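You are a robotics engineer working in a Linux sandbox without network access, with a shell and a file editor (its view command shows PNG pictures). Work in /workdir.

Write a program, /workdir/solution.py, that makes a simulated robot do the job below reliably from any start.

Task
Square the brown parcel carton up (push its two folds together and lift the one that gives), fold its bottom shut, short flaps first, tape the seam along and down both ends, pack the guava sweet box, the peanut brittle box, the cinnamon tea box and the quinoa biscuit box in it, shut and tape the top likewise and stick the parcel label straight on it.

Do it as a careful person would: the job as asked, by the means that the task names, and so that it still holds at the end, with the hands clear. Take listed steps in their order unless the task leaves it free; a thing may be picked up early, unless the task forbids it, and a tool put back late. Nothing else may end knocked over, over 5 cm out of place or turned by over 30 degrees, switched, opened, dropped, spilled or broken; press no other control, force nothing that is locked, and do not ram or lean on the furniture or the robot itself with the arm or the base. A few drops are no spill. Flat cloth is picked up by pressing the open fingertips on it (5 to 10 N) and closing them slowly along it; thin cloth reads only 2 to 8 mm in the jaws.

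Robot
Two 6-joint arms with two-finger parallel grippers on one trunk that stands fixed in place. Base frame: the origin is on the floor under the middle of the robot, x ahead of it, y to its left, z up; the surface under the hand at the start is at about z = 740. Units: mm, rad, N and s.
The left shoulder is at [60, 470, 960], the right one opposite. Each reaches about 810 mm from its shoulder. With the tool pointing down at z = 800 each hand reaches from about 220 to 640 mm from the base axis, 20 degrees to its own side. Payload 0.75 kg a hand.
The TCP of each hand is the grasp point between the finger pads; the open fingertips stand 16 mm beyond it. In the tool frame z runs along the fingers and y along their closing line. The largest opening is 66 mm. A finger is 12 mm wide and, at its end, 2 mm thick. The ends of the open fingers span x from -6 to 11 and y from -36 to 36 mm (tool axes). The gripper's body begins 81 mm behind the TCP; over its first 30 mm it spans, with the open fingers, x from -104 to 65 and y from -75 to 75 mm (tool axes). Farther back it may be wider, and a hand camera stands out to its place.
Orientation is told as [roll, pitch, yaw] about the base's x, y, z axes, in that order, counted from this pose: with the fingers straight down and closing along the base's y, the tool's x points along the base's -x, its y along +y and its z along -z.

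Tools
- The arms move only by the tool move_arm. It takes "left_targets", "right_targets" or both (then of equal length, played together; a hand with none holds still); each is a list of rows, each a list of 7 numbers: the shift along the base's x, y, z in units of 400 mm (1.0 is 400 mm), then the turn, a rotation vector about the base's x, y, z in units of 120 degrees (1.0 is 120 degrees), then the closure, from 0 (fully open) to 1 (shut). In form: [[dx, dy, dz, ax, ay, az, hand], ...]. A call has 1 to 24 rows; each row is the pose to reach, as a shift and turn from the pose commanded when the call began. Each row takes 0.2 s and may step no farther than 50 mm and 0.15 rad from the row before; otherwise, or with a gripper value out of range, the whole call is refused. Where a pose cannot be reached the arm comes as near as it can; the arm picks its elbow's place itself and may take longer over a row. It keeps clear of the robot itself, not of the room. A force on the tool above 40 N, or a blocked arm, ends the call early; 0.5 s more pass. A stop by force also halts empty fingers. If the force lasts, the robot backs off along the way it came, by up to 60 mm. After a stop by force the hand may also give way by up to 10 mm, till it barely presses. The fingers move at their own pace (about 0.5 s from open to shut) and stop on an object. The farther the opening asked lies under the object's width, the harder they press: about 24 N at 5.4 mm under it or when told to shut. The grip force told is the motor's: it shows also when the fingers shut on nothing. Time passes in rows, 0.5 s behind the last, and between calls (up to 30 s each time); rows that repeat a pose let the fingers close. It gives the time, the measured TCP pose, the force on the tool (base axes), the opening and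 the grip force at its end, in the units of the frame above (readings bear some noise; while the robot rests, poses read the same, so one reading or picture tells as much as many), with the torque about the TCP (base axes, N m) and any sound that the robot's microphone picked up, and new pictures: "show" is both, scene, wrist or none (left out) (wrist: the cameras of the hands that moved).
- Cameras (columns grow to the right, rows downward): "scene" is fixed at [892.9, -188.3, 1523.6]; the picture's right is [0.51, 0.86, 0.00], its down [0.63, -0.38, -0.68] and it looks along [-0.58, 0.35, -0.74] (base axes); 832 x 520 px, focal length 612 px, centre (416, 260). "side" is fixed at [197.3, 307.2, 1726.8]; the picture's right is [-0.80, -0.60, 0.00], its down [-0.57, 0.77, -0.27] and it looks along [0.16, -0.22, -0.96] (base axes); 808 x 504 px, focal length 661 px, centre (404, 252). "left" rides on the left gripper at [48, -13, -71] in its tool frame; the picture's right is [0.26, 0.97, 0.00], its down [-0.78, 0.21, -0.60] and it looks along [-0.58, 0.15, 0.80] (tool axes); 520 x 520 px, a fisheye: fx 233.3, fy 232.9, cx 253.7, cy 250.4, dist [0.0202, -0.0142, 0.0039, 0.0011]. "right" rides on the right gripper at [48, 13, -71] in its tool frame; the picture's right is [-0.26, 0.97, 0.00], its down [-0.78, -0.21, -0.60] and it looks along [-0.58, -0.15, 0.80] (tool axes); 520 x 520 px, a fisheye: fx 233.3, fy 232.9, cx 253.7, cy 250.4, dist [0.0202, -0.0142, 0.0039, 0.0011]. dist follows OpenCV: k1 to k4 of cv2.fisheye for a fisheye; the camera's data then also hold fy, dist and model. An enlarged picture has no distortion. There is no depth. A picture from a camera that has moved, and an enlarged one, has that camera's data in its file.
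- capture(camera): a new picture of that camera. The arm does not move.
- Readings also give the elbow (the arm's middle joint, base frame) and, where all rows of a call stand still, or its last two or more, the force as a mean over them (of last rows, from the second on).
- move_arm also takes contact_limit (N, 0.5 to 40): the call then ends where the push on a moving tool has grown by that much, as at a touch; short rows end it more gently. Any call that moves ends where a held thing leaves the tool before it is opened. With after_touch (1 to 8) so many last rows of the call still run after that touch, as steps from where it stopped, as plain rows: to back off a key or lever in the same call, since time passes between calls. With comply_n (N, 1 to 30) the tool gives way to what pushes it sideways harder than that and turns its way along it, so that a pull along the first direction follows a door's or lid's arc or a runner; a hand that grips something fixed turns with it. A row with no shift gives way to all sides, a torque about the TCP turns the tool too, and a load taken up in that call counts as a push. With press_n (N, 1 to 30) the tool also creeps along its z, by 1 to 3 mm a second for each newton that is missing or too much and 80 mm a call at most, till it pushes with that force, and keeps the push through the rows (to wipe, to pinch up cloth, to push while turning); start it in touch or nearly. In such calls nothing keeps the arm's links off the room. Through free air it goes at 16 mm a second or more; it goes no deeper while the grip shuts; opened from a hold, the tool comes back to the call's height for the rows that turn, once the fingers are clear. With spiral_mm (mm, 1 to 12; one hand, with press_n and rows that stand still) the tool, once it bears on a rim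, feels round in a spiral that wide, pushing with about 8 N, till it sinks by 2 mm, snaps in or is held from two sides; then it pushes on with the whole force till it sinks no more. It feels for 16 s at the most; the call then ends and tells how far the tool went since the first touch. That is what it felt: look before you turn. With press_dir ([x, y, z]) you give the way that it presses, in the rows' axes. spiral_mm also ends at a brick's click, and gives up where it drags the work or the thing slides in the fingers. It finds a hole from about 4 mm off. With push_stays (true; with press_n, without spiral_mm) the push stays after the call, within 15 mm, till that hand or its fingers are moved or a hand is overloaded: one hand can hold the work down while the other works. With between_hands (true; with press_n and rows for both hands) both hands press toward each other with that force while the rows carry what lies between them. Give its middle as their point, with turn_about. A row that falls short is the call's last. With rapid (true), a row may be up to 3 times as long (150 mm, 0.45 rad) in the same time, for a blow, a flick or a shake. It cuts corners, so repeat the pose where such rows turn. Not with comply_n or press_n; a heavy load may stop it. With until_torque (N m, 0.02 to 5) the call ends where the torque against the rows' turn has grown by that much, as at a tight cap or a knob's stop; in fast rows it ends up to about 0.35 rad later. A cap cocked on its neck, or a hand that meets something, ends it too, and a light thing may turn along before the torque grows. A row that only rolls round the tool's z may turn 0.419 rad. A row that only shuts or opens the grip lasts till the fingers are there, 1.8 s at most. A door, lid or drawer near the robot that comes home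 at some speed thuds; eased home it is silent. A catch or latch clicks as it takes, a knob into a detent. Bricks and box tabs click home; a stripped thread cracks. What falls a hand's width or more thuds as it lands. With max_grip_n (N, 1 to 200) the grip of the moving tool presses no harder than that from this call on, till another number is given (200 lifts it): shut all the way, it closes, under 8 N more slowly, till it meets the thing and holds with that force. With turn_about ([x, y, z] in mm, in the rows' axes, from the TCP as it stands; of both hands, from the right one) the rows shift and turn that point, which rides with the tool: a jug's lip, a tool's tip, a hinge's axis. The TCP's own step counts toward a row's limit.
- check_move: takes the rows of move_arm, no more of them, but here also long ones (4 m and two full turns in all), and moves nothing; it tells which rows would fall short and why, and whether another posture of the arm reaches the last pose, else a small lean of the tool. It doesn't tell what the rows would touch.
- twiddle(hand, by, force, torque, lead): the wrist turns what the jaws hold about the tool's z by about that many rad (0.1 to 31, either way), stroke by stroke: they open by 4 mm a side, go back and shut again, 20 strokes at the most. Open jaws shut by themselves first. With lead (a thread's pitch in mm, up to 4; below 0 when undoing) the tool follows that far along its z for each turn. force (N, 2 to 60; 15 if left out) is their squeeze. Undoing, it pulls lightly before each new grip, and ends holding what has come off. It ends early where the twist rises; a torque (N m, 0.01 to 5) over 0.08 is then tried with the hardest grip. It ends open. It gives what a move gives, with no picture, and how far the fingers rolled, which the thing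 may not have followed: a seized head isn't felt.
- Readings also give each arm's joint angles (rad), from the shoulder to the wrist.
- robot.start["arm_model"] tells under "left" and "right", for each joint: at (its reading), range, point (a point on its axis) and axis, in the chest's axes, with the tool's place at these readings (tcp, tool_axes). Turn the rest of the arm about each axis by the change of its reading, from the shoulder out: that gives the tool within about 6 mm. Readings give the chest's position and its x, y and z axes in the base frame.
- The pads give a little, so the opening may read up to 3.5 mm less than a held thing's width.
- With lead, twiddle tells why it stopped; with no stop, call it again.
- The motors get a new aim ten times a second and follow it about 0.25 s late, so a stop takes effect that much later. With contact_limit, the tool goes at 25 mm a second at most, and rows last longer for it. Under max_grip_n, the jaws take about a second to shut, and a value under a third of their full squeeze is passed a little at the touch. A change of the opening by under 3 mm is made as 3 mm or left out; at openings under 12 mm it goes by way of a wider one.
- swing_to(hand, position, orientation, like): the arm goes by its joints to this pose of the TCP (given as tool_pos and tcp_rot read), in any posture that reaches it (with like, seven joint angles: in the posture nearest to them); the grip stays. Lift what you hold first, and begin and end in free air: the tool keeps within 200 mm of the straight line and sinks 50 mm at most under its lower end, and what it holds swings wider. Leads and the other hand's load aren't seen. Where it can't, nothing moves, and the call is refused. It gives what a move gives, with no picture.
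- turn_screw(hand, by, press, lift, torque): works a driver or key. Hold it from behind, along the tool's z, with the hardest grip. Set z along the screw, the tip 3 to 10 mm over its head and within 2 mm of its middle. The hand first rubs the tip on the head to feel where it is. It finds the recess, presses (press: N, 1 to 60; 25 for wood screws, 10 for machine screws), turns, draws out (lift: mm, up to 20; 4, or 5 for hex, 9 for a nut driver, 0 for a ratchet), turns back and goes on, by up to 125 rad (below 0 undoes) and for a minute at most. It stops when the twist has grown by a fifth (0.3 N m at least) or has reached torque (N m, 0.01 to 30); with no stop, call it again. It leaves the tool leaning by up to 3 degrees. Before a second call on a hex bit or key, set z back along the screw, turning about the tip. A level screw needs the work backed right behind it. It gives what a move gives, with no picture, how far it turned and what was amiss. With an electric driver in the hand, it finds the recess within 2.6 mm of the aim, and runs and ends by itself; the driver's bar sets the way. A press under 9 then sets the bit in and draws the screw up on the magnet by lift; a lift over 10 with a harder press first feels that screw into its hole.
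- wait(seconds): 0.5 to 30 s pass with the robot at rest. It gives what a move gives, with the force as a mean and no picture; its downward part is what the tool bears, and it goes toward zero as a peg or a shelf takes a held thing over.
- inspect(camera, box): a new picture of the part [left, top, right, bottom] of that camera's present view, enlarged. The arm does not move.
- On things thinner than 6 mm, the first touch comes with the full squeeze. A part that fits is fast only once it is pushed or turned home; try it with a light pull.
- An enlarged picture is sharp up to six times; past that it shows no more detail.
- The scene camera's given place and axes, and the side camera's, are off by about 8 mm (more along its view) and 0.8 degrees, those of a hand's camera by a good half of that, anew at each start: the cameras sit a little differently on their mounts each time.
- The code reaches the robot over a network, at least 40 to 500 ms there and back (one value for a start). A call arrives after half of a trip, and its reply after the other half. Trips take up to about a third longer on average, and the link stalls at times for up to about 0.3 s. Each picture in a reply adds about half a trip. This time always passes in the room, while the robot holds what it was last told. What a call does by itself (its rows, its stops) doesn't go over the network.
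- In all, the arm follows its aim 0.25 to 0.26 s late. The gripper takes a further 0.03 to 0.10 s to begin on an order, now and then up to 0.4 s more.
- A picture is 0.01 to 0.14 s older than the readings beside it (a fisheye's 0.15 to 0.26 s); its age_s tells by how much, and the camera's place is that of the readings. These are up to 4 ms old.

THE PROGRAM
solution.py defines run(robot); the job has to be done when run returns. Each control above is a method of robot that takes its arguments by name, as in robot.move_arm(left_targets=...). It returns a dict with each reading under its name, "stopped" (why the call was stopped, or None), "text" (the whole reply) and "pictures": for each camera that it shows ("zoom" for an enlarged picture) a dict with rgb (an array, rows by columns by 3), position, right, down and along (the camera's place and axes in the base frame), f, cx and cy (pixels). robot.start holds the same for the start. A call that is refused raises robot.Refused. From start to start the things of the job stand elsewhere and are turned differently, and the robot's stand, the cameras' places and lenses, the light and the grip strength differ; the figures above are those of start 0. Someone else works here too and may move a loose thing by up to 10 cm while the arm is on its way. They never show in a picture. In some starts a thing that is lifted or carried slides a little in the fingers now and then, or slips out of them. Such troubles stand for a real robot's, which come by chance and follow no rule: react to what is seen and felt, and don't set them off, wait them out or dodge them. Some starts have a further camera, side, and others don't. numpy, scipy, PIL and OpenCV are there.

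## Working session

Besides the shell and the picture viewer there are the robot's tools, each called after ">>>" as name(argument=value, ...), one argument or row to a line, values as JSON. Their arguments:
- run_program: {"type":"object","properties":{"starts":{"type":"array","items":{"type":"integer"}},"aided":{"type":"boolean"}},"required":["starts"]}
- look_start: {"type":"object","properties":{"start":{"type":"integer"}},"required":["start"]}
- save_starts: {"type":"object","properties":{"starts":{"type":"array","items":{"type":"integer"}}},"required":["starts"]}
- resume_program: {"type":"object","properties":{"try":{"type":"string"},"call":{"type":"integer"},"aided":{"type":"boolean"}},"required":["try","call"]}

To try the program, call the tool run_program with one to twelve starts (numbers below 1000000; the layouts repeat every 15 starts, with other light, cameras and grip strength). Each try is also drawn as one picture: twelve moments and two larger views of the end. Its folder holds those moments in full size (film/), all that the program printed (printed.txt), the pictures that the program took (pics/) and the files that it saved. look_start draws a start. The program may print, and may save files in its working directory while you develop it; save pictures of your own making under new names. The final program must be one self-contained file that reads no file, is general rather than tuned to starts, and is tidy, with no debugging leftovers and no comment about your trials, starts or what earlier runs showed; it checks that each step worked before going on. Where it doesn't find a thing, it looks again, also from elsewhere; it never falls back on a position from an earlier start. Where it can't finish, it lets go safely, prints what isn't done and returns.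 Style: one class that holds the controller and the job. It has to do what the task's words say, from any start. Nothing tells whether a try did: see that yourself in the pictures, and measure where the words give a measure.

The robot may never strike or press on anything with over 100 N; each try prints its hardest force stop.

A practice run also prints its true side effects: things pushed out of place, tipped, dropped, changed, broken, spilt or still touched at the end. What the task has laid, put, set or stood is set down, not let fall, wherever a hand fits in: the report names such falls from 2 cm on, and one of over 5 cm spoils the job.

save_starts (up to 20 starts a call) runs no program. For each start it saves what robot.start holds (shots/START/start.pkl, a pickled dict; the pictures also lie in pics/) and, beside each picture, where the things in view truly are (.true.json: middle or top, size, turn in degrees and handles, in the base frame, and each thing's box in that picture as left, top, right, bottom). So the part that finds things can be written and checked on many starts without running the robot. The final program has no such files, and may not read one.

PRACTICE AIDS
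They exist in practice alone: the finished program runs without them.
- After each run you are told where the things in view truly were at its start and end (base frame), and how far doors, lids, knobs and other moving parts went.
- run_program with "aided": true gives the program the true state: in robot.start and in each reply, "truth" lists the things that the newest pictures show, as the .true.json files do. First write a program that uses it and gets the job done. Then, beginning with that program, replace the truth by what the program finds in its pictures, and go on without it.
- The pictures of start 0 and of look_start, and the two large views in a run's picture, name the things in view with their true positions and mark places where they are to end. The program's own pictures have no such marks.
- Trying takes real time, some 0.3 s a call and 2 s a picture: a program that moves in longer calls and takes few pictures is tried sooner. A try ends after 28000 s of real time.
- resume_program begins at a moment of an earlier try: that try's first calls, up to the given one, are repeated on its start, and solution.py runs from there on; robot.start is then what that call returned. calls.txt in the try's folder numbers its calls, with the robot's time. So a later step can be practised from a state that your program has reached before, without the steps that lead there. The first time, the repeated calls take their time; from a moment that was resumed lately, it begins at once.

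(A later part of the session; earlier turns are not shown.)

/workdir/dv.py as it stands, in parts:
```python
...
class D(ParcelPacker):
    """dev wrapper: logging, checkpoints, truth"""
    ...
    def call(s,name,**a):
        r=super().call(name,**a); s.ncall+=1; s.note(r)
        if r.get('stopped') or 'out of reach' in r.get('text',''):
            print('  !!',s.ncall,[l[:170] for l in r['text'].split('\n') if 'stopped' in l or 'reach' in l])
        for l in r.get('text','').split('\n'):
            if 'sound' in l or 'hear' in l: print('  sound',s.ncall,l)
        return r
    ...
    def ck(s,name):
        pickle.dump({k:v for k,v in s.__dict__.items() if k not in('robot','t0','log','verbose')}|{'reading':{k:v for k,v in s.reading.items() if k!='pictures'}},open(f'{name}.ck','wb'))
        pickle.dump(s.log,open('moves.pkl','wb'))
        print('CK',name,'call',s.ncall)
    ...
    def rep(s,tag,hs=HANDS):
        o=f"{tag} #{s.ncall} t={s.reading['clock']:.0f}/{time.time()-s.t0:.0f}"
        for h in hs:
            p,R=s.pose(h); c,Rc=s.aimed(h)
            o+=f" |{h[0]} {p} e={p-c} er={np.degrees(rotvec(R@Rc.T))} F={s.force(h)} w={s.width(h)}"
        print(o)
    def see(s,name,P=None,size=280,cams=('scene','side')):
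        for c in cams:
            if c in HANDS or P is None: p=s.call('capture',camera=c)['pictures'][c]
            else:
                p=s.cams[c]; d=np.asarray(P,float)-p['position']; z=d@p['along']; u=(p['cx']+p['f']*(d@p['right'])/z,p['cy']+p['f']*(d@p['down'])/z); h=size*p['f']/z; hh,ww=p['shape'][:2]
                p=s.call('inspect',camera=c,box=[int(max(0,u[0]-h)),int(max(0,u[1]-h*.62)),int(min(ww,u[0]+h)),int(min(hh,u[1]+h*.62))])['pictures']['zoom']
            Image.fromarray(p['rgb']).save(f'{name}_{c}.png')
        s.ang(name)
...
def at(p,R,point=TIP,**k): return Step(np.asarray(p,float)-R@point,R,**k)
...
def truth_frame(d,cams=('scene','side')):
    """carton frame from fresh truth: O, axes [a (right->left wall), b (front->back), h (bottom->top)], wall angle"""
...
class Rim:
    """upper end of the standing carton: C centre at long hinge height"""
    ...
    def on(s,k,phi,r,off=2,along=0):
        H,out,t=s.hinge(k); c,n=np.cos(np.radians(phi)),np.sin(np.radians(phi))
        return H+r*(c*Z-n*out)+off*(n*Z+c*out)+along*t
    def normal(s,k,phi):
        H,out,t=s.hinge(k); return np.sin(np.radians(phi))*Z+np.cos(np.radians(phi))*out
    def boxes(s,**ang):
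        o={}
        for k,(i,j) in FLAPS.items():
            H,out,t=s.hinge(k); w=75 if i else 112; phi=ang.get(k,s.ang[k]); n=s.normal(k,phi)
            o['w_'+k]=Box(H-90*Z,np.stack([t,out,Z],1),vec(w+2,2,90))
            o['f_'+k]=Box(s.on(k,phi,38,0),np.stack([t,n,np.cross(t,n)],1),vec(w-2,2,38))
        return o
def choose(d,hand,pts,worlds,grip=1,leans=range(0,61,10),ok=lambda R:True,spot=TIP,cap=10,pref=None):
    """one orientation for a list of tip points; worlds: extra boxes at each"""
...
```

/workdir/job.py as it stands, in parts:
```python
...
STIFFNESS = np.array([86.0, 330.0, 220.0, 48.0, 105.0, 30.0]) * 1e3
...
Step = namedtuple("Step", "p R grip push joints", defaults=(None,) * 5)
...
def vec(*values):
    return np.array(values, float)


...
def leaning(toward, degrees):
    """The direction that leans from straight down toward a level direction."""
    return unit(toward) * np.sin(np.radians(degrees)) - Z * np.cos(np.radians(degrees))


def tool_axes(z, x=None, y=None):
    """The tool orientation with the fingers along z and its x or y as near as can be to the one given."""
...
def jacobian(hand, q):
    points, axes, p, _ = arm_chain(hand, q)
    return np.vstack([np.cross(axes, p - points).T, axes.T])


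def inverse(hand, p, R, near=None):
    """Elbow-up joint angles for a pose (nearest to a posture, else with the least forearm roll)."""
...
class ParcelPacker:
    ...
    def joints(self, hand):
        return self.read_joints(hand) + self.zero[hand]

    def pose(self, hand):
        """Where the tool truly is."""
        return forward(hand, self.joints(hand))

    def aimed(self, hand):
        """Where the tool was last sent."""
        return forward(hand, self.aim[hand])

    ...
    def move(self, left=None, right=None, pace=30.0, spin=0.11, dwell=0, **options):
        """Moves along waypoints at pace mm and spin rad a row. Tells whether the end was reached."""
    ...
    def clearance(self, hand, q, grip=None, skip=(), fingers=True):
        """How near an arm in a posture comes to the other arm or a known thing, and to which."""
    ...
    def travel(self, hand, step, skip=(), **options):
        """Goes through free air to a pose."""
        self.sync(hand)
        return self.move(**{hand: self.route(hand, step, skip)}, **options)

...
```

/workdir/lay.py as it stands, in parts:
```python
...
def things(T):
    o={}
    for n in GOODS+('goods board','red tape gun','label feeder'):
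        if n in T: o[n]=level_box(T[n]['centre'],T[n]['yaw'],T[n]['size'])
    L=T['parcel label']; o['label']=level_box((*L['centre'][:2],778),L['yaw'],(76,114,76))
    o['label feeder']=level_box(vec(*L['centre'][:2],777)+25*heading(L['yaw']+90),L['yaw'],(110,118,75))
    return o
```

>>> resume_program(
  try="022_start11",
  call=112,
  aided=true,
)

```text
start 11: the program ran to its end; ended at 233 s after 40 calls; force stops 1, the hardest at 40 N; side effects: parcel front bottom is still touched; parcel back bottom is still touched; picture: runs/023_start11/film.png
truly, at the start (base frame, mm): brown parcel carton middle [372.0, 294.0, 742.0], turned -88.0 degrees; guava sweet box middle [328.0, -54.0, 768.0], turned -89.0 degrees; brown parcel carton inside top [328.0, 292.0, 818.0], turned -88.0 degrees; peanut brittle box middle [331.0, -166.0, 766.0], turned -89.0 degrees; cinnamon tea box middle [414.0, -52.0, 769.0], turned -89.0 degrees; quinoa biscuit box middle [417.0, -164.0, 767.0], turned -89.0 degrees; parcel label middle [533.0, -31.0, 815.0], turned -110.0 degrees; brown parcel carton left top flap middle [456.0, 332.0, 748.0], turned to 0.0 degrees (shut 90.0, open 0.0); brown parcel carton left wall middle [371.0, 329.0, 748.0], turned to 2.0 degrees (shut 90.0, open 0.0); brown parcel carton front top flap middle [461.0, 297.0, 742.0], turned to 0.0 degrees (shut 90.0, open 0.0); goods board middle [373.0, -109.0, 744.0], turned -89.0 degrees; brown parcel carton left bottom flap middle [286.0, 326.0, 748.0], turned to 0.0 degrees (shut 90.0, open 0.0); brown parcel carton back bottom flap middle [289.0, 141.0, 751.0], turned to 0.0 degrees (shut 90.0, open 0.0); brown parcel carton front bottom flap middle [283.0, 291.0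, 742.0], turned to 0.0 degrees (shut 90.0, open 0.0); brown parcel carton back wall middle [378.0, 144.0, 751.0], turned to 178.0 degrees (shut 90.0, open 0.0); brown parcel carton back top flap middle [466.0, 147.0, 751.0], turned to 0.0 degrees (shut 90.0, open 0.0)
truly, at the end (base frame, mm): brown parcel carton middle [350.0, 177.0, 923.0], turned -74.0 degrees; guava sweet box middle [328.0, -54.0, 768.0], turned -89.0 degrees; brown parcel carton inside top [425.0, 200.0, 964.0], turned -74.0 degrees; peanut brittle box middle [331.0, -166.0, 766.0], turned -89.0 degrees; cinnamon tea box middle [414.0, -52.0, 769.0], turned -89.0 degrees; quinoa biscuit box middle [417.0, -164.0, 767.0], turned -89.0 degrees; parcel label middle [533.0, -31.0, 815.0], turned -110.0 degrees; brown parcel carton back bottom flap middle [498.0, 218.0, 1005.0], turned to 6.1 degrees (shut 90.0, open 0.0); brown parcel carton front bottom flap middle [357.0, 181.0, 1011.0], turned to 5.8 degrees (shut 90.0, open 0.0); brown parcel carton back wall middle [498.0, 217.0, 916.0], turned to 91.1 degrees (shut 90.0, open 0.0); brown parcel carton right bottom flap middle [448.0, 127.0, 978.0], turned to 73.8 degrees (shut 90.0, open 0.0); brown parcel carton left bottom flap middle [405.0, 271.0, 976.0], turned to 73.7 degrees (shut 90.0, open 0.0); brown parcel carton right wall middle [455.0, 90.0, 921.0], turned to 88.9 degrees (shut 90.0, open 0.0); brown parcel carton left wall middle [394.0, 305.0, 918.0], turned to 88.9 degrees (shut 90.0, open 0.0); brown parcel carton back top flap middle [496.0, 215.0, 828.0], turned to -0.6 degrees (shut 90.0, open 0.0); brown parcel carton front top flap middle [347.0, 175.0, 834.0], turned to 1.0 degrees (shut 90.0, open 0.0)
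truly, parts that move: brown parcel carton left top flap turns from 90 (shut) to 0 (open) degrees: 0 at the start, 0 to 0 on the way, 0 at the end; brown parcel carton left wall turns from 90 (shut) to 0 (open) degrees: 2 at the start, 2 to 89.9 on the way, 88.9 at the end; brown parcel carton front top flap turns from 90 (shut) to 0 (open) degrees: 0 at the start, 0 to 3.8 on the way, 1 at the end; brown parcel carton left bottom flap turns from 90 (shut) to 0 (open) degrees: 0 at the start, 0 to 135.1 on the way, 73.7 at the end; brown parcel carton back bottom flap turns from 90 (shut) to 0 (open) degrees: 0 at the start, -2.8 to 10.8 on the way, 6.1 at the end; brown parcel carton front bottom flap turns from 90 (shut) to 0 (open) degrees: 0 at the start, -5.5 to 10.6 on the way, 5.8 at the end; brown parcel carton back wall turns from 90 (shut) to 0 (open) degrees: 178 at the start, 90.1 to 178 on the way, 91.1 at the end; brown parcel carton back top flap turns from 90 (shut) to 0 (open) degrees: 0 at the start, -2.5 to 1.2 on the way, -0.6 at the end
196.0, 866.0] -85.0 90 in [430.0, 203.0, 911.0] -85.0
   gap (np.float64(143.19567130173826), 'right')
a20 #138 t=198/62 |l [500.3 244.  988.2] e=[6.6 7.1 3.2] er=[ 0.2 -1.1  1.3] F=[15.  -0.9  4.2] w=0.0 |r [350.7 152.  983.4] e=[-15.3   6.7  -3.4] er=[-0.3  0.3  1.3] F=[-10.  -11.7   0.8] w=0.0
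a20: wall 90/90 bottom L74,R74,F10,B10 top L0,R-0,F2,B0 c [351.0, 196.0, 866.0] -85.0 90 in [428.0, 203.0, 911.0] -85.0
   gap (np.float64(128.51465398461997), 'right')
a35 #140 t=200/66 |l [495.4 251.  984.1] e=[13.3 14.6  8.5] er=[-0.2 -2.1  2.8] F=[18.3 -1.3  8.2] w=0.0 |r [348.3 158.9 977.6] e=[-29.2  13.1   0.1] er=[-0.   0.6  2.6] F=[-12.1 -14.    4.1] w=0.0
a35: wall 90/90 bottom L74,R74,F10,B10 top L0,R-0,F2,B-1 c [348.0, 196.0, 866.0] -82.0 90 in [424.0, 207.0, 911.0] -82.0
   gap (np.float64(111.19627482859994), 'right')
a50 #142 t=202/71 |l [490.7 255.5 980. ] e=[18.2 19.5 14.4] er=[-0.5 -3.   3.8] F=[20.2  1.4 11.7] w=0.0 |r [343.9 167.2 969.9] e=[-43.2  21.    2.5] er=[0.4 0.6 4. ] F=[-12.3 -11.3   5.9] w=0.0
a50: wall 90/90 bottom L74,R74,F10,B10 top L0,R-0,F4,B-2 c [344.0, 197.0, 866.0] -80.0 90 in [420.0, 210.0, 911.0] -80.0
   gap (np.float64(98.15702262354785), 'right')
a70 #144 t=205/76 |l [490.7 263.2 973.5] e=[26.6 27.6 23.6] er=[-0.8 -4.   5.5] F=[23.2  4.9 18.7] w=0.0 |r [345.3 171.6 969.5] e=[-50.1  24.9  17.7] er=[ 1.2 -0.2  4.7] F=[-18.8 -21.9  14.6] w=0.0
a70: wall 90/90 bottom L75,R75,F11,B11 top L0,R-0,F4,B-2 c [345.0, 201.0, 866.0] -79.0 90 in [420.0, 216.0, 911.0] -79.0
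   gap (np.float64(87.9387626764836), 'right')
  !! 146 ['stopped in row 5 (left hand): the force on the tool passed its limit at 40 N (the readings are from after the stop); the commanded pose is now the measured one']
a90 #146 t=207/81 |l [496.3 269.8 962.8] e=[0. 0. 0.] er=[0. 0. 0.] F=[1.2 1.3 0.8] w=0.0 |r [346.  175.8 969.5] e=[0. 0. 0.] er=[0. 0. 0.] F=[1.5 3.6 2.4] w=0.0
a90: wall 90/90 bottom L74,R75,F8,B10 top L0,R-0,F2,B-1 c [347.0, 205.0, 866.0] -78.0 90 in [422.0, 222.0, 911.0] -78.0
   gap (np.float64(148.2710124332686), 'right')
CK a90 call 147
rel #149 t=232/119 |l [ 502.3  244.8 1019.4] e=[6.5 7.7 6. ] er=[ 0.4 -1.1  0.9] F=[-6.1  4.  -2.5] w=0.0 |r [ 350.6  151.9 1026. ] e=[-13.3   6.7  10.8] er=[ 0.6 -0.1  1.3] F=[-1.4  1.1 -3.3] w=0.0
rel: wall 89/89 bottom L74,R74,F6,B6 top L0,R-0,F1,B-1 c [350.0, 178.0, 922.0] -74.0 92 in [426.0, 200.0, 964.0] -74.0
   frame [424.4 197.4 919.4] a 106.0 h [ -3.5  -2.6 -99.9] wall 88.9 n 10 res 1.5
CK rel call 152
```

```bash
cd /workdir/runs/023_start11 && cut -c1-210 printed.txt | head -32
```

```text
   frame [426.6 201.  866.2] a 91.4 h [   0.     0.1 -100. ] wall 86.9 n 10 res 1.5
   choose left [ 8.9  9.3  0.   0.  60. ]
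left135 #117 t=158/14 |l [425.  281.3 897. ] e=[-1.  -2.8 -1.4] er=[ 0.1 -0.  -0.4] F=[ 1.  -1.6  6.3] w=0.0 |r [ 366.4  -52.7 1036. ] e=[-0.6 -0.4 -2.1] er=[-0.1  0.  -0.2] F=[3.7 4.2 0.1] w=0.0
left135: wall 86/87 bottom L135,R53,F-2,B-2 top L0,R-0,F1,B-0 c [350.0, 213.0, 866.0] -89.0 90 in [426.0, 215.0, 911.0] -89.0
leftfree #119 t=162/19 |l [ 426.6  272.  1031.6] e=[0.2 0.4 0.4] er=[ 0.2  0.1 -0. ] F=[ 0.7  0.4 -2.8] w=0.0 |r [ 366.4  -53.1 1036.3] e=[-0.6 -0.9 -1.8] er=[-0.1  0.  -0.2] F=[ 3.4  2.9 -0.3] w=0.0
leftfree: wall 87/87 bottom L74,R53,F-2,B-2 top L0,R-0,F1,B-0 c [351.0, 218.0, 866.0] -90.0 90 in [428.0, 219.0, 911.0] -90.0
   frame [428.1 215.  866.2] a 90.2 h [   0.     0.1 -100. ] wall 87.4 n 10 res 1.4
   choose left [  8.6   8.6   0.    0.  300. ]
right135 #124 t=173/32 |l [431.6 134.2 894.8] e=[ 1.7  2.3 -3.6] er=[0.5 0.1 0.3] F=[-5.9  5.9  3.3] w=0.0 |r [ 366.3  -53.6 1037.7] e=[-0.6 -1.4 -0.4] er=[ 0.1 -0.1 -0.2] F=[2.2 2.3 0.1] w=0.0
right135: wall 87/88 bottom L74,R135,F-1,B-2 top L0,R-0,F0,B1 c [352.0, 205.0, 866.0] -88.0 90 in [429.0, 208.0, 911.0] -88.0
rightfree #126 t=177/37 |l [ 429.7  145.3 1028.2] e=[-0.2  0.9 -3. ] er=[ 0.3 -0.  -0.3] F=[-6.9  5.5 -2.7] w=0.0 |r [ 366.3  -53.7 1038.1] e=[-0.6 -1.5 -0. ] er=[ 0.2 -0.1 -0.3] F=[1.8 1.9 0.1] w=0.0
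rightfree: wall 88/88 bottom L74,R74,F-1,B-1 top L0,R-0,F0,B1 c [352.0, 199.0, 866.0] -87.0 90 in [428.0, 202.0, 911.0] -87.0
   frame [428.7 200.  866.2] a 92.7 h [  -0.    -0.1 -100. ] wall 87.9 n 10 res 1.8
CK short call 129
   choose left [  8.1  12.5  30.  240.   60. ]
   choose right [ 8.  11.6 40.  60.  60. ]
a0 #134 t=194/53 |l [514.9 239.1 990.4] e=[ 1.2  1.2 -2.7] er=[ 0.5 -0.1 -0. ] F=[13.5 -2.2  1. ] w=0.0 |r [348.8 143.3 990.4] e=[ 2.9 -1.  -4.5] er=[-0.6  0.  -0.3] F=[ -6.1 -11.7  -1.6] w=0.0
a0: wall 88/88 bottom L74,R74,F3,B3 top L0,R-0,F0,B1 c [357.0, 197.0, 866.0] -86.0 90 in [433.0, 202.0, 911.0] -86.0
   gap (np.float64(161.14104952672392), 'right')
a10 #136 t=196/58 |l [506.2 242.2 990.2] e=[ 3.3  4.8 -0.6] er=[ 0.5 -0.4  0.8] F=[13.7 -0.9  3.1] w=0.0 |r [350.4 147.4 988. ] e=[-6.3  2.6 -4.7] er=[-0.4  0.1  0.5] F=[ -7.8 -11.1   0.8] w=0.0
a10: wall 89/89 bottom L74,R74,F7,B7 top L0,R-0,F1,B1 c [354.0, 196.0, 866.0] -85.0 90 in [430.0, 203.0, 911.0] -85.0
   gap (np.float64(143.19567130173826), 'right')
a20 #138 t=198/62 |l [500.3 244.  988.2] e=[6.6 7.1 3.2] er=[ 0.2 -1.1  1.3] F=[15.  -0.9  4.2] w=0.0 |r [350.7 152.  983.4] e=[-15.3   6.7  -3.4] er=[-0.3  0.3  1.3] F=[-10.  -11.7   0.8] w=0.0
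a20: wall 90/90 bottom L74,R74,F10,B10 top L0,R-0,F2,B0 c [351.0, 196.0, 866.0] -85.0 90 in [428.0, 203.0, 911.0] -85.0
   gap (np.float64(128.51465398461997), 'right')
a35 #140 t=200/66 |l [495.4 251.  984.1] e=[13.3 14.6  8.5] er=[-0.2 -2.1  2.8] F=[18.3 -1.3  8.2] w=0.0 |r [348.3 158.9 977.6] e=[-29.2  13.1   0.1] er=[-0.   0.6  2.6] F=[-12.1 -14.    4.1] w=0.0
a35: wall 90/90 bottom L74,R74,F10,B10 top L0,R-0,F2,B-1 c [348.0, 196.0, 866.0] -82.0 90 in [424.0, 207.0, 911.0] -82.0
   gap (np.float64(111.19627482859994), 'right')
a50 #142 t=202/71 |l [490.7 255.5 980. ] e=[18.2 19.5 14.4] er=[-0.5 -3.   3.8] F=[20.2  1.4 11.7] w=0.0 |r [343.9 167.2 969.9] e=[-43.2  21.    2.5] er=[0.4 0.6 4. ] F=[-12.3 -11.3   5.9] w=0.0
a50: wall 90/90 bottom L74,R74,F10,B10 top L0,R-0,F4,B-2 c [344.0, 197.0, 866.0] -80.0 90 in [420.0, 210.0, 911.0] -80.0
   gap (np.float64(98.15702262354785), 'right')
a70 #144 t=205/76 |l [490.7 263.2 973.5] e=[26.6 27.6 23.6] er=[-0.8 -4.   5.5] F=[23.2  4.9 18.7] w=0.0 |r [345.3 171.6 969.5] e=[-50.1  24.9  17.7] er=[ 1.2 -0.2  4.7] F=[-18.8 -21.9  14.6] w=0.0
```

```bash
cd /workdir
cat > solution.py <<'E'
import sys; sys.path.insert(0,'/workdir')
from dv import *
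def run(robot):
    d=D(robot,ck='023_start11/short'); k='right'
    R=d.aimed('left')[1]
    def ang(tag): d.call('capture',camera='left'); d.rep(tag,['left']); print('     ',d.T['c right bottom flap']['now'])
    for tag,wait,F,n in (('hold25',25,3,1),('thrice',0,3,3),('hard',0,12,1),('hold60',60,6,1)):
        O,F_,th=truth_frame(d,['left']); r=Rim(O,F_)
        for i in range(n):
            d.move([at(r.on(k,74,46,12),R)]+[at(r.on(k,p,44,2),R,push=-3*Z) for p in(90,110,125,137)]+[Step(push=-F*Z)],pace=8,dwell=2)
            for w in range(0,wait,30): d.call('wait',seconds=min(30,wait))
            if i==n-1: ang(tag+' in')
            d.move([at(r.on(k,p,44,2),R,push=0*Z) for p in (115,90)]+[at(r.on(k,70,44,25),R)],pace=15,dwell=1)
        ang(tag+' out')
    d.call('wait',seconds=20); ang('later')
    d.ck('end')
E
```

```text
(no output)
```

>>> resume_program(
  try="023_start11",
  call=129,
  aided=true,
)

```text
start 11: the program ran to its end; ended at 328 s after 29 calls; force stops 0; side effects: none; picture: runs/024_start11/film.png
truly, at the start (base frame, mm): brown parcel carton middle [372.0, 294.0, 742.0], turned -88.0 degrees; guava sweet box middle [328.0, -54.0, 768.0], turned -89.0 degrees; brown parcel carton inside top [328.0, 292.0, 818.0], turned -88.0 degrees; peanut brittle box middle [331.0, -166.0, 766.0], turned -89.0 degrees; cinnamon tea box middle [414.0, -52.0, 769.0], turned -89.0 degrees; quinoa biscuit box middle [417.0, -164.0, 767.0], turned -89.0 degrees; parcel label middle [533.0, -31.0, 815.0], turned -110.0 degrees; brown parcel carton left top flap middle [456.0, 332.0, 748.0], turned to 0.0 degrees (shut 90.0, open 0.0); brown parcel carton left wall middle [371.0, 329.0, 748.0], turned to 2.0 degrees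 (shut 90.0, open 0.0); brown parcel carton front top flap middle [461.0, 297.0, 742.0], turned to 0.0 degrees (shut 90.0, open 0.0); goods board middle [373.0, -109.0, 744.0], turned -89.0 degrees; brown parcel carton left bottom flap middle [286.0, 326.0, 748.0], turned to 0.0 degrees (shut 90.0, open 0.0); brown parcel carton back bottom flap middle [289.0, 141.0, 751.0], turned to 0.0 degrees (shut 90.0, open 0.0); brown parcel carton front bottom flap middle [283.0, 291.0, 742.0], turned to 0.0 degrees (shut 90.0, open 0.0); brown parcel carton back wall middle [378.0, 144.0, 751.0], turned to 178.0 degrees (shut 90.0, open 0.0); brown parcel carton back top flap middle [466.0, 147.0, 751.0], turned to 0.0 degrees (shut 90.0, open 0.0)
truly, at the end (base frame, mm): brown parcel carton middle [353.0, 159.0, 866.0], turned -80.0 degrees; guava sweet box middle [328.0, -54.0, 768.0], turned -89.0 degrees; brown parcel carton inside top [429.0, 172.0, 911.0], turned -80.0 degrees; peanut brittle box middle [331.0, -166.0, 766.0], turned -89.0 degrees; cinnamon tea box middle [414.0, -52.0, 769.0], turned -89.0 degrees; quinoa biscuit box middle [417.0, -164.0, 767.0], turned -89.0 degrees; parcel label middle [533.0, -31.0, 815.0], turned -110.0 degrees; brown parcel carton right bottom flap middle [444.0, 96.0, 922.0], turned to 76.9 degrees (shut 90.0, open 0.0); brown parcel carton right wall middle [449.0, 59.0, 866.0], turned to 87.4 degrees (shut 90.0, open 0.0); brown parcel carton back bottom flap middle [506.0, 179.0, 955.0], turned to -1.0 degrees (shut 90.0, open 0.0); brown parcel carton front bottom flap middle [352.0, 159.0, 955.0], turned to -1.5 degrees (shut 90.0, open 0.0); brown parcel carton back wall middle [506.0, 179.0, 866.0], turned to 92.6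 degrees (shut 90.0, open 0.0); brown parcel carton left bottom flap middle [415.0, 243.0, 924.0], turned to 73.6 degrees (shut 90.0, open 0.0); brown parcel carton right top flap middle [449.0, 59.0, 782.0], turned to -0.0 degrees (shut 90.0, open 0.0); brown parcel carton back top flap middle [505.0, 179.0, 778.0], turned to 1.6 degrees (shut 90.0, open 0.0); brown parcel carton left wall middle [410.0, 279.0, 866.0], turned to 87.4 degrees (shut 90.0, open 0.0)
truly, parts that move: brown parcel carton left top flap turns from 90 (shut) to 0 (open) degrees: 0 at the start, 0 to 0 on the way, 0 at the end; brown parcel carton left wall turns from 90 (shut) to 0 (open) degrees: 2 at the start, 2 to 87.9 on the way, 87.4 at the end; brown parcel carton front top flap turns from 90 (shut) to 0 (open) degrees: 0 at the start, 0 to 1.7 on the way, 0.4 at the end; brown parcel carton left bottom flap turns from 90 (shut) to 0 (open) degrees: 0 at the start, 0 to 135.1 on the way, 73.6 at the end; brown parcel carton back bottom flap turns from 90 (shut) to 0 (open) degrees: 0 at the start, -1.9 to 4.1 on the way, -1 at the end; brown parcel carton front bottom flap turns from 90 (shut) to 0 (open) degrees: 0 at the start, -1.6 to 0 on the way, -1.5 at the end; brown parcel carton back wall turns from 90 (shut) to 0 (open) degrees: 178 at the start, 90.1 to 178 on the way, 92.6 at the end; brown parcel carton back top flap turns from 90 (shut) to 0 (open) degrees: 0 at the start, 0 to 14.9 on the way, 1.6 at the end
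   frame [428.7 200.  866.2] a 92.7 h [  -0.    -0.1 -100. ] wall 87.9 n 10 res 1.8
hold25 in #133 t=209/38 |l [450.9 123.7 916.4] e=[16.9  6.7 17.9] er=[-1.  -2.9  2.2] F=[-1.   5.1 19.6] w=0.0
      112.9
hold25 out #135 t=212/41 |l [434.7 119.5 964.4] e=[ 0.8  1.2 -3.3] er=[ 0.5  0.1 -0.2] F=[-6.   6.3 -2.7] w=0.0
      73.9
   frame [427.7 198.5 866.2] a 94.2 h [  -0.    -0.1 -100. ] wall 87.5 n 10 res 1.8
thrice in #142 t=228/61 |l [436.9 118.3 894.3] e=[ 1.7  2.6 -4.2] er=[0.5 0.2 0.1] F=[-3.7  5.3  0.7] w=0.0
      129.4
thrice out #144 t=231/65 |l [435.2 117.7 964.2] e=[ 0.2  0.7 -3.6] er=[ 0.3 -0.  -0.1] F=[-6.8  6.5 -2.1] w=0.0
      76.9
   frame [433.5 175.  866.2] a 96.4 h [   0.    -0.1 -100. ] wall 87.4 n 10 res 1.5
hard in #147 t=236/72 |l [461.2 100.5 915.9] e=[17.2  8.2 17.5] er=[-0.8 -3.   2.6] F=[-5.1  7.8 22.7] w=0.0
      113.6
hard out #149 t=239/75 |l [444.   94.4 964.6] e=[ 0.2  0.7 -3.2] er=[ 0.4  0.2 -0.2] F=[-7.6  7.4 -3.2] w=0.0
      76.9
   frame [431.5 172.3 866.2] a 98.5 h [   0.1   -0.1 -100. ] wall 87.4 n 10 res 1.5
hold60 in #154 t=304/155 |l [462.7  96.5 916.4] e=[17.7  6.5 18. ] er=[-0.8 -3.   2.3] F=[-1.   4.6 21.1] w=0.0
      113.5
hold60 out #156 t=307/158 |l [445.4  91.9 963.9] e=[ 0.7  0.6 -3.9] er=[ 0.4 -0.  -0.1] F=[-7.3  7.4 -2.4] w=0.0
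      76.9
later #158 t=328/173 |l [445.9  91.  963.8] e=[ 1.2 -0.3 -4. ] er=[ 0.3 -0.1 -0.1] F=[-2.6  1.7 -0.6] w=0.0
      76.9
CK end call 158
```

```bash
cd /workdir
cat > solution.py <<'E'
import sys; sys.path.insert(0,'/workdir')
from dv import *
def show(d,k,P):
    d.rep(k); d.see(k,P,200,cams=['scene'])
def run(robot):
    d=D(robot,ck='023_start11/short')
    O,F,th=truth_frame(d); r=Rim(O,F); r.ang.update(left=74,right=74)
    arc=((0,60),(15,58),(30,56),(42,54))
    RR=choose(d,'right',[r.on('near',p,x,4,65) for p,x in arc],[r.boxes(near=p) for p,x in arc],ok=lambda R:R[:,2]@r.b>.3 and R[:,2]@r.a>.5)
    R=tool_axes(-Z,x=r.b); print(inverse('left',r.C+50*Z,R))
    d.things.update(r.boxes())
    d.travel('left',at(r.C+110*Z+4*r.b,R,grip=0))
    d.move([at(r.C+30*Z+4*r.b,R)],dwell=1)
    for z in (5,-5,-18):
        d.move(at(r.C+z*Z+4*r.b,R,push=-2*Z),pace=5,dwell=2); show(d,f'w{z}',r.C)
    d.travel('right',at(r.on('near',0,60,16,65),RR,grip=1))
    for p,x in arc:
        d.move(right=at(r.on('near',p,x,4,65),RR,push=-3*r.normal('near',p)),pace=6,dwell=2); show(d,f'n{p}',r.C)
        print('   gap',d.clearance('left',d.aim['left'],skip=list(d.things)))
    d.ck('n45')
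    d.move(Step(grip=0.3),dwell=2); d.move(at(r.C+110*Z+15*r.b,R,push=0*Z),pace=15); show(d,'out',r.C); d.ck('out')
E
```

```text
(no output)
```

>>> resume_program(
  try="023_start11",
  call=129,
  aided=true,
)

```text
start 11: the program ran to its end; ended at 213 s after 23 calls; force stops 0; side effects: parcel front bottom is still touched; picture: runs/025_start11/film.png
truly, at the start (base frame, mm): brown parcel carton middle [372.0, 294.0, 742.0], turned -88.0 degrees; guava sweet box middle [328.0, -54.0, 768.0], turned -89.0 degrees; brown parcel carton inside top [328.0, 292.0, 818.0], turned -88.0 degrees; peanut brittle box middle [331.0, -166.0, 766.0], turned -89.0 degrees; cinnamon tea box middle [414.0, -52.0, 769.0], turned -89.0 degrees; quinoa biscuit box middle [417.0, -164.0, 767.0], turned -89.0 degrees; parcel label middle [533.0, -31.0, 815.0], turned -110.0 degrees; brown parcel carton left top flap middle [456.0, 332.0, 748.0], turned to 0.0 degrees (shut 90.0, open 0.0); brown parcel carton left wall middle [371.0, 329.0, 748.0], turned to 2.0 degrees (shut 90.0, open 0.0); brown parcel carton front top flap middle [461.0, 297.0, 742.0], turned to 0.0 degrees (shut 90.0, open 0.0); goods board middle [373.0, -109.0, 744.0], turned -89.0 degrees; brown parcel carton left bottom flap middle [286.0, 326.0, 748.0], turned to 0.0 degrees (shut 90.0, open 0.0); brown parcel carton back bottom flap middle [289.0, 141.0, 751.0], turned to 0.0 degrees (shut 90.0, open 0.0); brown parcel carton front bottom flap middle [283.0, 291.0, 742.0], turned to 0.0 degrees (shut 90.0, open 0.0); brown parcel carton back wall middle [378.0, 144.0, 751.0], turned to 178.0 degrees (shut 90.0, open 0.0); brown parcel carton back top flap middle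 [466.0, 147.0, 751.0], turned to 0.0 degrees (shut 90.0, open 0.0)
truly, at the end (base frame, mm): brown parcel carton middle [383.0, 184.0, 866.0], turned -69.0 degrees; guava sweet box middle [328.0, -54.0, 768.0], turned -89.0 degrees; brown parcel carton inside top [455.0, 212.0, 911.0], turned -69.0 degrees; peanut brittle box middle [331.0, -166.0, 766.0], turned -89.0 degrees; cinnamon tea box middle [414.0, -52.0, 769.0], turned -89.0 degrees; quinoa biscuit box middle [417.0, -164.0, 767.0], turned -89.0 degrees; parcel label middle [533.0, -31.0, 815.0], turned -110.0 degrees; brown parcel carton front bottom flap middle [384.0, 184.0, 955.0], turned to 1.6 degrees (shut 90.0, open 0.0); brown parcel carton right bottom flap middle [485.0, 140.0, 924.0], turned to 73.9 degrees (shut 90.0, open 0.0); brown parcel carton back bottom flap middle [529.0, 235.0, 955.0], turned to -1.4 degrees (shut 90.0, open 0.0); brown parcel carton left bottom flap middle [428.0, 278.0, 920.0], turned to 80.0 degrees (shut 90.0, open 0.0); brown parcel carton right wall middle [497.0, 105.0, 866.0], turned to 87.6 degrees (shut 90.0, open 0.0); brown parcel carton back wall middle [529.0, 234.0, 866.0], turned to 92.4 degrees (shut 90.0, open 0.0); brown parcel carton front top flap middle [384.0, 184.0, 778.0], turned to 0.4 degrees (shut 90.0, open 0.0); brown parcel carton left wall middle [415.0, 313.0, 866.0], turned to 87.6 degrees (shut 90.0, open 0.0); brown parcel carton right top flap middle [497.0, 105.0, 782.0], turned to -0.0 degrees (shut 90.0, open 0.0)
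truly, parts that move: brown parcel carton left top flap turns from 90 (shut) to 0 (open) degrees: 0 at the start, 0 to 0 on the way, 0 at the end; brown parcel carton left wall turns from 90 (shut) to 0 (open) degrees: 2 at the start, 2 to 89.2 on the way, 87.6 at the end; brown parcel carton front top flap turns from 90 (shut) to 0 (open) degrees: 0 at the start, 0 to 0.4 on the way, 0.4 at the end; brown parcel carton left bottom flap turns from 90 (shut) to 0 (open) degrees: 0 at the start, 0 to 104 on the way, 80 at the end; brown parcel carton back bottom flap turns from 90 (shut) to 0 (open) degrees: 0 at the start, -1.4 to 0 on the way, -1.4 at the end; brown parcel carton front bottom flap turns from 90 (shut) to 0 (open) degrees: 0 at the start, -1.4 to 9.3 on the way, 1.6 at the end; brown parcel carton back wall turns from 90 (shut) to 0 (open) degrees: 178 at the start, 90.8 to 178 on the way, 92.4 at the end; brown parcel carton back top flap turns from 90 (shut) to 0 (open) degrees: 0 at the start, 0 to 1.6 on the way, 1.2 at the end
1,B-1 top L0,R-0,F0,B1 c [352.0, 200.0, 866.0] -87.0 90 in [429.0, 204.0, 911.0] -87.0
w-5 #136 t=189/13 |l [430.5 200.8 926.2] e=[ 0.8  0.8 -1.6] er=[ 0.1  0.2 -0.6] F=[0.3 0.9 4.5] w=61.0 |r [ 366.3  -53.7 1039.5] e=[-0.6 -1.5  1.4] er=[ 0.2 -0.2 -0.3] F=[1.  1.6 0.3] w=0.0
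w-5: wall 88/88 bottom L91,R86,F-1,B-1 top L0,R-0,F0,B1 c [352.0, 200.0, 866.0] -87.0 90 in [429.0, 203.0, 911.0] -87.0
w-18 #138 t=192/17 |l [430.4 201.  911.2] e=[ 0.8  1.  -3.6] er=[ 0.4  0.3 -0.2] F=[ 0.6 -1.   2.5] w=63.3 |r [ 366.3  -54.2 1039.7] e=[-0.6 -2.   1.6] er=[ 0.2 -0.3 -0.4] F=[ 0.4  0.9 -0.7] w=0.0
w-18: wall 89/89 bottom L102,R98,F-1,B-1 top L0,R-0,F0,B1 c [352.0, 196.0, 867.0] -86.0 90 in [428.0, 202.0, 911.0] -86.0
n0 #142 t=201/31 |l [431.  203.1 909.2] e=[ 1.3  3.  -5.6] er=[0.4 0.5 0.4] F=[1.6 0.6 1.2] w=63.8 |r [349.4 122.7 986.6] e=[ 4.  -2.1 -4.1] er=[-0.5 -0.  -0.2] F=[-6.5 -9.7  0.4] w=0.0
n0: wall 89/89 bottom L104,R100,F4,B-1 top L0,R-0,F0,B1 c [353.0, 196.0, 867.0] -84.0 90 in [429.0, 203.0, 911.0] -84.0
   gap (np.float64(46.092961158533654), 'right')
n15 #144 t=203/36 |l [433.3 205.6 908.8] e=[ 3.6  5.5 -6. ] er=[0.5 0.4 1.1] F=[ 3.  -0.4  1.9] w=64.1 |r [354.9 127.5 983.2] e=[-5.6  1.9 -4.6] er=[-0.4  0.1  0.4] F=[ -8.7 -10.4   0. ] w=0.0
n15: wall 89/89 bottom L104,R100,F7,B-1 top L0,R-0,F0,B1 c [355.0, 197.0, 867.0] -84.0 90 in [431.0, 206.0, 911.0] -84.0
   gap (np.float64(43.5519905666318), 'right')
n30 #146 t=205/40 |l [435.6 208.4 909. ] e=[ 5.9  8.3 -5.8] er=[0.5 0.2 1.7] F=[3.5 0.5 1.7] w=64.1 |r [358.7 132.4 976.5] e=[-15.2   6.2  -4.6] er=[-0.5  0.3  1.1] F=[ -9.3 -10.8   1.6] w=0.0
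n30: wall 89/89 bottom L104,R100,F9,B-1 top L0,R-0,F0,B2 c [357.0, 199.0, 866.0] -83.0 90 in [434.0, 208.0, 911.0] -83.0
   gap (np.float64(30.32967439321982), 'right')
n42 #148 t=208/44 |l [437.7 211.2 908.8] e=[ 8.  11.1 -6. ] er=[0.7 0.1 2. ] F=[5.  2.2 0.8] w=63.8 |r [363.6 136.2 969.4] e=[-18.9   9.6  -4.1] er=[-0.3  0.6  1.5] F=[-6.8 -4.1  4. ] w=0.0
n42: wall 89/89 bottom L104,R100,F9,B-1 top L0,R-0,F0,B2 c [361.0, 199.0, 866.0] -81.0 90 in [437.0, 211.0, 911.0] -81.0
   gap (np.float64(22.76831447450978), 'right')
CK n45 call 149
out #151 t=212/52 |l [ 440.6  200.2 1040.1] e=[-0.1 -0.4 -2.6] er=[ 0.3  0.1 -0.1] F=[-7.   4.7 -3.6] w=46.5 |r [391.7 122.3 967.1] e=[ 9.2 -4.3 -6.4] er=[-0.4  0.2 -0.7] F=[-2.2 -3.4  1.4] w=0.0
out: wall 88/88 bottom L80,R74,F2,B-1 top L0,R-0,F0,B1 c [383.0, 184.0, 866.0] -69.0 90 in [455.0, 212.0, 911.0] -69.0
CK out call 152
```

```bash
cd /workdir
cat >> dv.py <<'E'
def firm(d,hands,limit=12,n=2,gain=.8):
    for _ in range(n):
        st={}
        for h in hands:
            J=jacobian(h,d.aim[h])[:3]; C=(J/STIFFNESS)@J.T; err=d.aimed(h)[0]-d.pose(h)[0]
            f=d.push[h]+gain*np.linalg.solve(C+1.0*np.eye(3),err); st[h]=Step(push=f*min(1,limit/np.linalg.norm(f)))
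        d.move(**st,dwell=1)
    print('     push',[d.push[h] for h in hands])
E
cat > solution.py <<'E'
import sys; sys.path.insert(0,'/workdir')
from dv import *
def show(d,k,P):
    d.rep(k); d.see(k,P,200,cams=['scene'])
def run(robot):
    d=D(robot,ck='023_start11/short')
    O,F,th=truth_frame(d); r=Rim(O,F); r.ang.update(left=74,right=74)
    arc=((0,62),(10,61),(20,60),(30,58),(42,56)); al=50
    RR=choose(d,'right',[r.on('near',p,x,4,al) for p,x in arc],[r.boxes(near=p) for p,x in arc],ok=lambda R:R[:,2]@r.b>.3 and R[:,2]@r.a>.6)
    R=tool_axes(-Z,x=r.b)
    d.things.update(r.boxes())
    d.travel('left',at(r.C+110*Z+4*r.b,R,grip=0))
    d.move([at(r.C+30*Z+4*r.b,R)],dwell=1)
    d.move(at(r.C-10*Z+4*r.b,R,push=-2*Z),pace=5,dwell=2)
    d.travel('right',at(r.on('near',0,60,16,al),RR,grip=1))
    for (p,x),f in zip(arc,(2,6,7,6,5)):
        n=r.normal('near',p)
        d.move(Step(push=f*n*vec(1,1,0)-2*Z),at(r.on('near',p,x,4,al),RR,push=-f*n),pace=6,dwell=2); show(d,f'n{p}',r.C)
        print('   gap',d.clearance('left',d.joints('left'),skip=list(d.things)))
    d.ck('n45')
    d.move(Step(grip=0.3),dwell=2); d.move(at(r.C+110*Z+15*r.b,R,push=0*Z),Step(push=-3*Z),pace=15); show(d,'out',r.C); 
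    for p,x,f in ((60,54,4),(75,52,4),(90,50,5),(90,50,10)):
        d.move(right=at(r.on('near',p,x,2,al),RR,push=-f*Z),pace=6,dwell=2); show(d,f'n{p}_{f}',r.C)
    d.ck('near')
E
```

```text
(no output)
```

>>> resume_program(
  try="023_start11",
  call=129,
  aided=true,
)

```text
start 11: the program ran to its end; ended at 220 s after 28 calls; force stops 0; side effects: none; picture: runs/026_start11/film.png
truly, at the start (base frame, mm): brown parcel carton middle [372.0, 294.0, 742.0], turned -88.0 degrees; guava sweet box middle [328.0, -54.0, 768.0], turned -89.0 degrees; brown parcel carton inside top [328.0, 292.0, 818.0], turned -88.0 degrees; peanut brittle box middle [331.0, -166.0, 766.0], turned -89.0 degrees; cinnamon tea box middle [414.0, -52.0, 769.0], turned -89.0 degrees; quinoa biscuit box middle [417.0, -164.0, 767.0], turned -89.0 degrees; parcel label middle [533.0, -31.0, 815.0], turned -110.0 degrees; brown parcel carton left top flap middle [456.0, 332.0, 748.0], turned to 0.0 degrees (shut 90.0, open 0.0); brown parcel carton left wall middle [371.0, 329.0, 748.0], turned to 2.0 degrees (shut 90.0, open 0.0); brown parcel carton front top flap middle [461.0, 297.0, 742.0], turned to 0.0 degrees (shut 90.0, open 0.0); goods board middle [373.0, -109.0, 744.0], turned -89.0 degrees; brown parcel carton left bottom flap middle [286.0, 326.0, 748.0], turned to 0.0 degrees (shut 90.0, open 0.0); brown parcel carton back bottom flap middle [289.0, 141.0, 751.0], turned to 0.0 degrees (shut 90.0, open 0.0); brown parcel carton front bottom flap middle [283.0, 291.0, 742.0], turned to 0.0 degrees (shut 90.0, open 0.0); brown parcel carton back wall middle [378.0, 144.0, 751.0], turned to 178.0 degrees (shut 90.0, open 0.0); brown parcel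 carton back top flap middle [466.0, 147.0, 751.0], turned to 0.0 degrees (shut 90.0, open 0.0)
truly, at the end (base frame, mm): brown parcel carton middle [393.0, 194.0, 866.0], turned -72.0 degrees; guava sweet box middle [328.0, -54.0, 768.0], turned -89.0 degrees; brown parcel carton inside top [466.0, 218.0, 911.0], turned -72.0 degrees; peanut brittle box middle [331.0, -166.0, 766.0], turned -89.0 degrees; cinnamon tea box middle [414.0, -52.0, 769.0], turned -89.0 degrees; quinoa biscuit box middle [417.0, -164.0, 767.0], turned -89.0 degrees; parcel label middle [533.0, -31.0, 815.0], turned -110.0 degrees; brown parcel carton front bottom flap middle [402.0, 197.0, 954.0], turned to 14.4 degrees (shut 90.0, open 0.0); brown parcel carton right bottom flap middle [491.0, 145.0, 924.0], turned to 74.0 degrees (shut 90.0, open 0.0); brown parcel carton right wall middle [502.0, 110.0, 866.0], turned to 88.6 degrees (shut 90.0, open 0.0); brown parcel carton back bottom flap middle [541.0, 238.0, 955.0], turned to -1.4 degrees (shut 90.0, open 0.0); brown parcel carton front top flap middle [393.0, 194.0, 778.0], turned to -1.2 degrees (shut 90.0, open 0.0); brown parcel carton left bottom flap middle [443.0, 286.0, 917.0], turned to 83.9 degrees (shut 90.0, open 0.0); brown parcel carton right top flap middle [501.0, 110.0, 782.0], turned to -0.0 degrees (shut 90.0, open 0.0); brown parcel carton back wall middle [540.0, 238.0, 866.0], turned to 91.4 degrees (shut 90.0, open 0.0); brown parcel carton left wall middle [432.0, 322.0, 866.0], turned to 88.6 degrees (shut 90.0, open 0.0)
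truly, parts that move: brown parcel carton left top flap turns from 90 (shut) to 0 (open) degrees: 0 at the start, 0 to 0 on the way, 0 at the end; brown parcel carton left wall turns from 90 (shut) to 0 (open) degrees: 2 at the start, 2 to 88.9 on the way, 88.6 at the end; brown parcel carton front top flap turns from 90 (shut) to 0 (open) degrees: 0 at the start, -1.2 to 0.5 on the way, -1.2 at the end; brown parcel carton left bottom flap turns from 90 (shut) to 0 (open) degrees: 0 at the start, 0 to 99.6 on the way, 83.9 at the end; brown parcel carton back bottom flap turns from 90 (shut) to 0 (open) degrees: 0 at the start, -1.4 to 0 on the way, -1.4 at the end; brown parcel carton front bottom flap turns from 90 (shut) to 0 (open) degrees: 0 at the start, -1.4 to 43.7 on the way, 14.4 at the end; brown parcel carton back wall turns from 90 (shut) to 0 (open) degrees: 178 at the start, 91 to 178 on the way, 91.4 at the end; brown parcel carton back top flap turns from 90 (shut) to 0 (open) degrees: 0 at the start, 0 to 3.1 on the way, 3.1 at the end
21,B-1 top L0,R-0,F0,B1 c [350.0, 199.0, 867.0] -84.0 90 in [427.0, 206.0, 911.0] -84.0
   gap (np.float64(37.91100630579483), 'right')
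n30 #143 t=203/28 |l [429.2 204.9 913.9] e=[-0.4  4.9 -8.9] er=[0.8 1.  0.8] F=[ 1.3  3.8 -0.9] w=62.2 |r [366.7 142.1 976.6] e=[-6.3  2.9 -4.6] er=[-0.4  0.   0.4] F=[-9.1 -7.8  4.8] w=0.0
n30: wall 89/89 bottom L99,R96,F31,B-1 top L0,R-0,F0,B1 c [350.0, 198.0, 866.0] -84.0 90 in [427.0, 206.0, 911.0] -84.0
   gap (np.float64(29.069407092335602), 'right')
n42 #145 t=205/32 |l [430.  204.8 913.8] e=[ 0.4  4.8 -9. ] er=[0.6 0.9 0.9] F=[ 3.2  1.9 -0.6] w=62.2 |r [376.7 142.6 970.4] e=[-5.3  3.  -2.9] er=[-0.1 -0.1  0.5] F=[-7.9 -8.9  3.8] w=0.0
n42: wall 89/89 bottom L100,R97,F44,B-1 top L0,R-0,F0,B2 c [351.0, 198.0, 866.0] -84.0 90 in [428.0, 206.0, 911.0] -84.0
   gap (np.float64(21.106016605995066), 'right')
CK n45 call 146
out #148 t=210/38 |l [ 440.4  200.4 1040.6] e=[-0.3 -0.2 -2.2] er=[ 0.2 -0.1 -0.4] F=[-6.3  5.3 -3.7] w=45.9 |r [385.5 139.3 965. ] e=[ 3.5 -0.4 -8.3] er=[-0.7  0.3 -0.3] F=[-0.2 -1.5  0.7] w=0.0
out: wall 89/89 bottom L84,R74,F14,B-1 top L0,R-0,F-0,B3 c [383.0, 194.0, 866.0] -74.0 90 in [457.0, 215.0, 911.0] -74.0
n60_4 #150 t=213/40 |l [ 440.9  200.1 1041.1] e=[ 0.2 -0.5 -1.6] er=[ 0.2 -0.1 -0.4] F=[-5.   4.  -2.6] w=45.9 |r [389.5 140.5 943.7] e=[ -3.8   0.3 -14.1] er=[-1.3  0.7  0.4] F=[-4.7 -7.8  0.3] w=0.0
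n60_4: wall 89/89 bottom L84,R74,F14,B-1 top L0,R-0,F-1,B3 c [387.0, 194.0, 866.0] -73.0 90 in [460.0, 216.0, 911.0] -73.0
n75_4 #152 t=215/44 |l [ 441.2  200.  1041.3] e=[ 0.5 -0.6 -1.4] er=[ 0.2 -0.1 -0.4] F=[-4.7  4.1 -2.5] w=45.9 |r [393.9 138.8 927.9] e=[ -3.2  -1.5 -16.5] er=[-1.4  0.8  0.2] F=[-0.9  0.3  1.9] w=0.0
n75_4: wall 89/89 bottom L84,R74,F14,B-1 top L0,R-0,F-1,B3 c [393.0, 194.0, 866.0] -72.0 90 in [466.0, 218.0, 911.0] -72.0
n90_5 #154 t=217/47 |l [ 441.4  200.  1041.4] e=[ 0.7 -0.6 -1.3] er=[ 0.2 -0.1 -0.4] F=[-3.9  3.  -2.1] w=45.9 |r [395.2 136.5 910.8] e=[ -2.2  -3.9 -20.2] er=[-1.8  1.   0.2] F=[-2.  -2.2  2.1] w=0.0
n90_5: wall 89/89 bottom L84,R74,F14,B-1 top L0,R-0,F-1,B3 c [393.0, 194.0, 866.0] -72.0 90 in [466.0, 218.0, 911.0] -72.0
n90_10 #156 t=220/50 |l [ 441.5  200.2 1041.5] e=[ 0.8 -0.4 -1.2] er=[ 0.2 -0.1 -0.3] F=[-3.6  1.8 -1.4] w=45.9 |r [393.7 133.1 897.9] e=[ -3.8  -7.2 -33.1] er=[-3.1  1.8 -0.1] F=[1.4 1.5 1.4] w=0.0
n90_10: wall 89/89 bottom L84,R74,F14,B-1 top L0,R-0,F-1,B3 c [393.0, 194.0, 866.0] -72.0 90 in [466.0, 218.0, 911.0] -72.0
CK near call 157
```

```bash
cd /workdir/runs/026_start11 && cut -c1-210 printed.txt | head -8
```

```text
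   frame [428.7 200.  866.2] a 92.7 h [  -0.    -0.1 -100. ] wall 87.9 n 10 res 1.8
   choose right [ 7.4 10.1 50.  60.  90. ]
n0 #137 t=197/18 |l [429.5 201.8 916.4] e=[-0.1  1.8 -6.4] er=[0.4 0.4 0. ] F=[2.7 0.1 1.7] w=61.6 |r [342.8 136.9 984.7] e=[-0.7 -0.9 -6.3] er=[-0.8  0.4  0.3] F=[-5.4 -8.1  0.2] w=0.0
n0: wall 89/89 bottom L98,R94,F3,B-1 top L0,R-0,F0,B1 c [351.0, 197.0, 867.0] -85.0 90 in [427.0, 203.0, 911.0] -85.0
   gap (np.float64(38.33850660317384), 'right')
n10 #139 t=199/21 |l [430.1 203.4 915.3] e=[ 0.5  3.4 -7.5] er=[0.5 0.5 0.5] F=[ 7.9 -0.1  1.2] w=61.9 |r [352.8 138.3 984.5] e=[-1.4 -0.  -5.3] er=[-0.5  0.2  0. ] F=[-9.1 -9.1  1.8] w=0.0
n10: wall 89/89 bottom L99,R95,F12,B-1 top L0,R-0,F0,B1 c [351.0, 198.0, 867.0] -85.0 90 in [428.0, 205.0, 911.0] -85.0
   gap (np.float64(39.204295890124385), 'right')
```

```bash
cd /workdir
cat > solution.py <<'E'
import sys; sys.path.insert(0,'/workdir')
from dv import *
def show(d,k,P,pic=True):
    d.rep(k)
    if pic: d.see(k,P,200,cams=['scene'])
def run(robot):
    d=D(robot,ck='023_start11/short')
    O,F,th=truth_frame(d); r=Rim(O,F); r.ang.update(left=74,right=74)
    arc=((0,62),(10,61),(20,60),(30,58),(45,56),(60,54),(75,52),(90,50)); al=62
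    RR=choose(d,'right',[r.on('near',p,x,4,al) for p,x in arc[::2]+arc[-1:]],[r.boxes(near=p) for p,x in arc[::2]+arc[-1:]],ok=lambda R:R[:,2]@r.b>.3 and R[:,2]@r.a>.4)
    R=tool_axes(leaning(r.b,6),x=-r.b); W=r.C+46*r.b
    d.things.update(r.boxes())
    d.travel('left',at(W-110*R[:,2],R,grip=0))
    d.move([at(W-30*R[:,2],R)],dwell=1)
    d.move(at(W-6*Z,R,push=-1*Z),pace=5,dwell=2); show(d,'wedge',r.C)
    d.travel('right',at(r.on('near',0,60,16,al),RR,grip=1))
    for (p,x),f in zip(arc,(2,6,7,6,5,4,3,3)):
        n=r.normal('near',p)
        d.move(Step(push=f*n*vec(1,1,0)-1*Z),at(r.on('near',p,x,3,al),RR,push=-f*n),pace=6,dwell=1); show(d,f'n{p}',r.C,p in(30,60,90))
    d.move(right=Step(push=-10*Z),dwell=2)
    d.move(Step(grip=0.3),dwell=2); d.move(at(W-110*R[:,2],R,push=0*Z),pace=15); show(d,'out',r.C); 
    O,F,th=truth_frame(d); r=Rim(O,F); r.ang.update(left=90,right=90,near=90); d.ck('near')
    al2=-15
    RL=choose(d,'left',[r.on('far',p,x,4,al2) for p,x in arc[::2]+arc[-1:]],[r.boxes(far=p) for p,x in arc[::2]+arc[-1:]],ok=lambda R:R[:,2]@r.b<-.15 and R[:,2]@r.a<-.2)
    d.things.update(r.boxes()); d.travel('left',at(r.on('far',0,60,16,al2),RL,grip=1))
    for (p,x),f in zip(arc,(2,6,7,6,5,4,3,3)):
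        n=r.normal('far',p)
        d.move(at(r.on('far',p,x,3,al2),RL,push=-f*n-2*Z),Step(push=f*n*vec(1,1,0)*.7-10*Z),pace=6,dwell=1); show(d,f'f{p}',r.C,p in(20,45,90))
    d.ck('far')
    d.move(*([at(r.on(k,50,52,4,a),R_,push=0*Z),at(r.on(k,45,70,40,a),R_)] for k,a,R_ in(('far',al2,RL),('near',al,RR))),pace=10,dwell=2); show(d,'rel',r.C); truth_frame(d)
    d.ck('rel')
E
```

```text
(no output)
```

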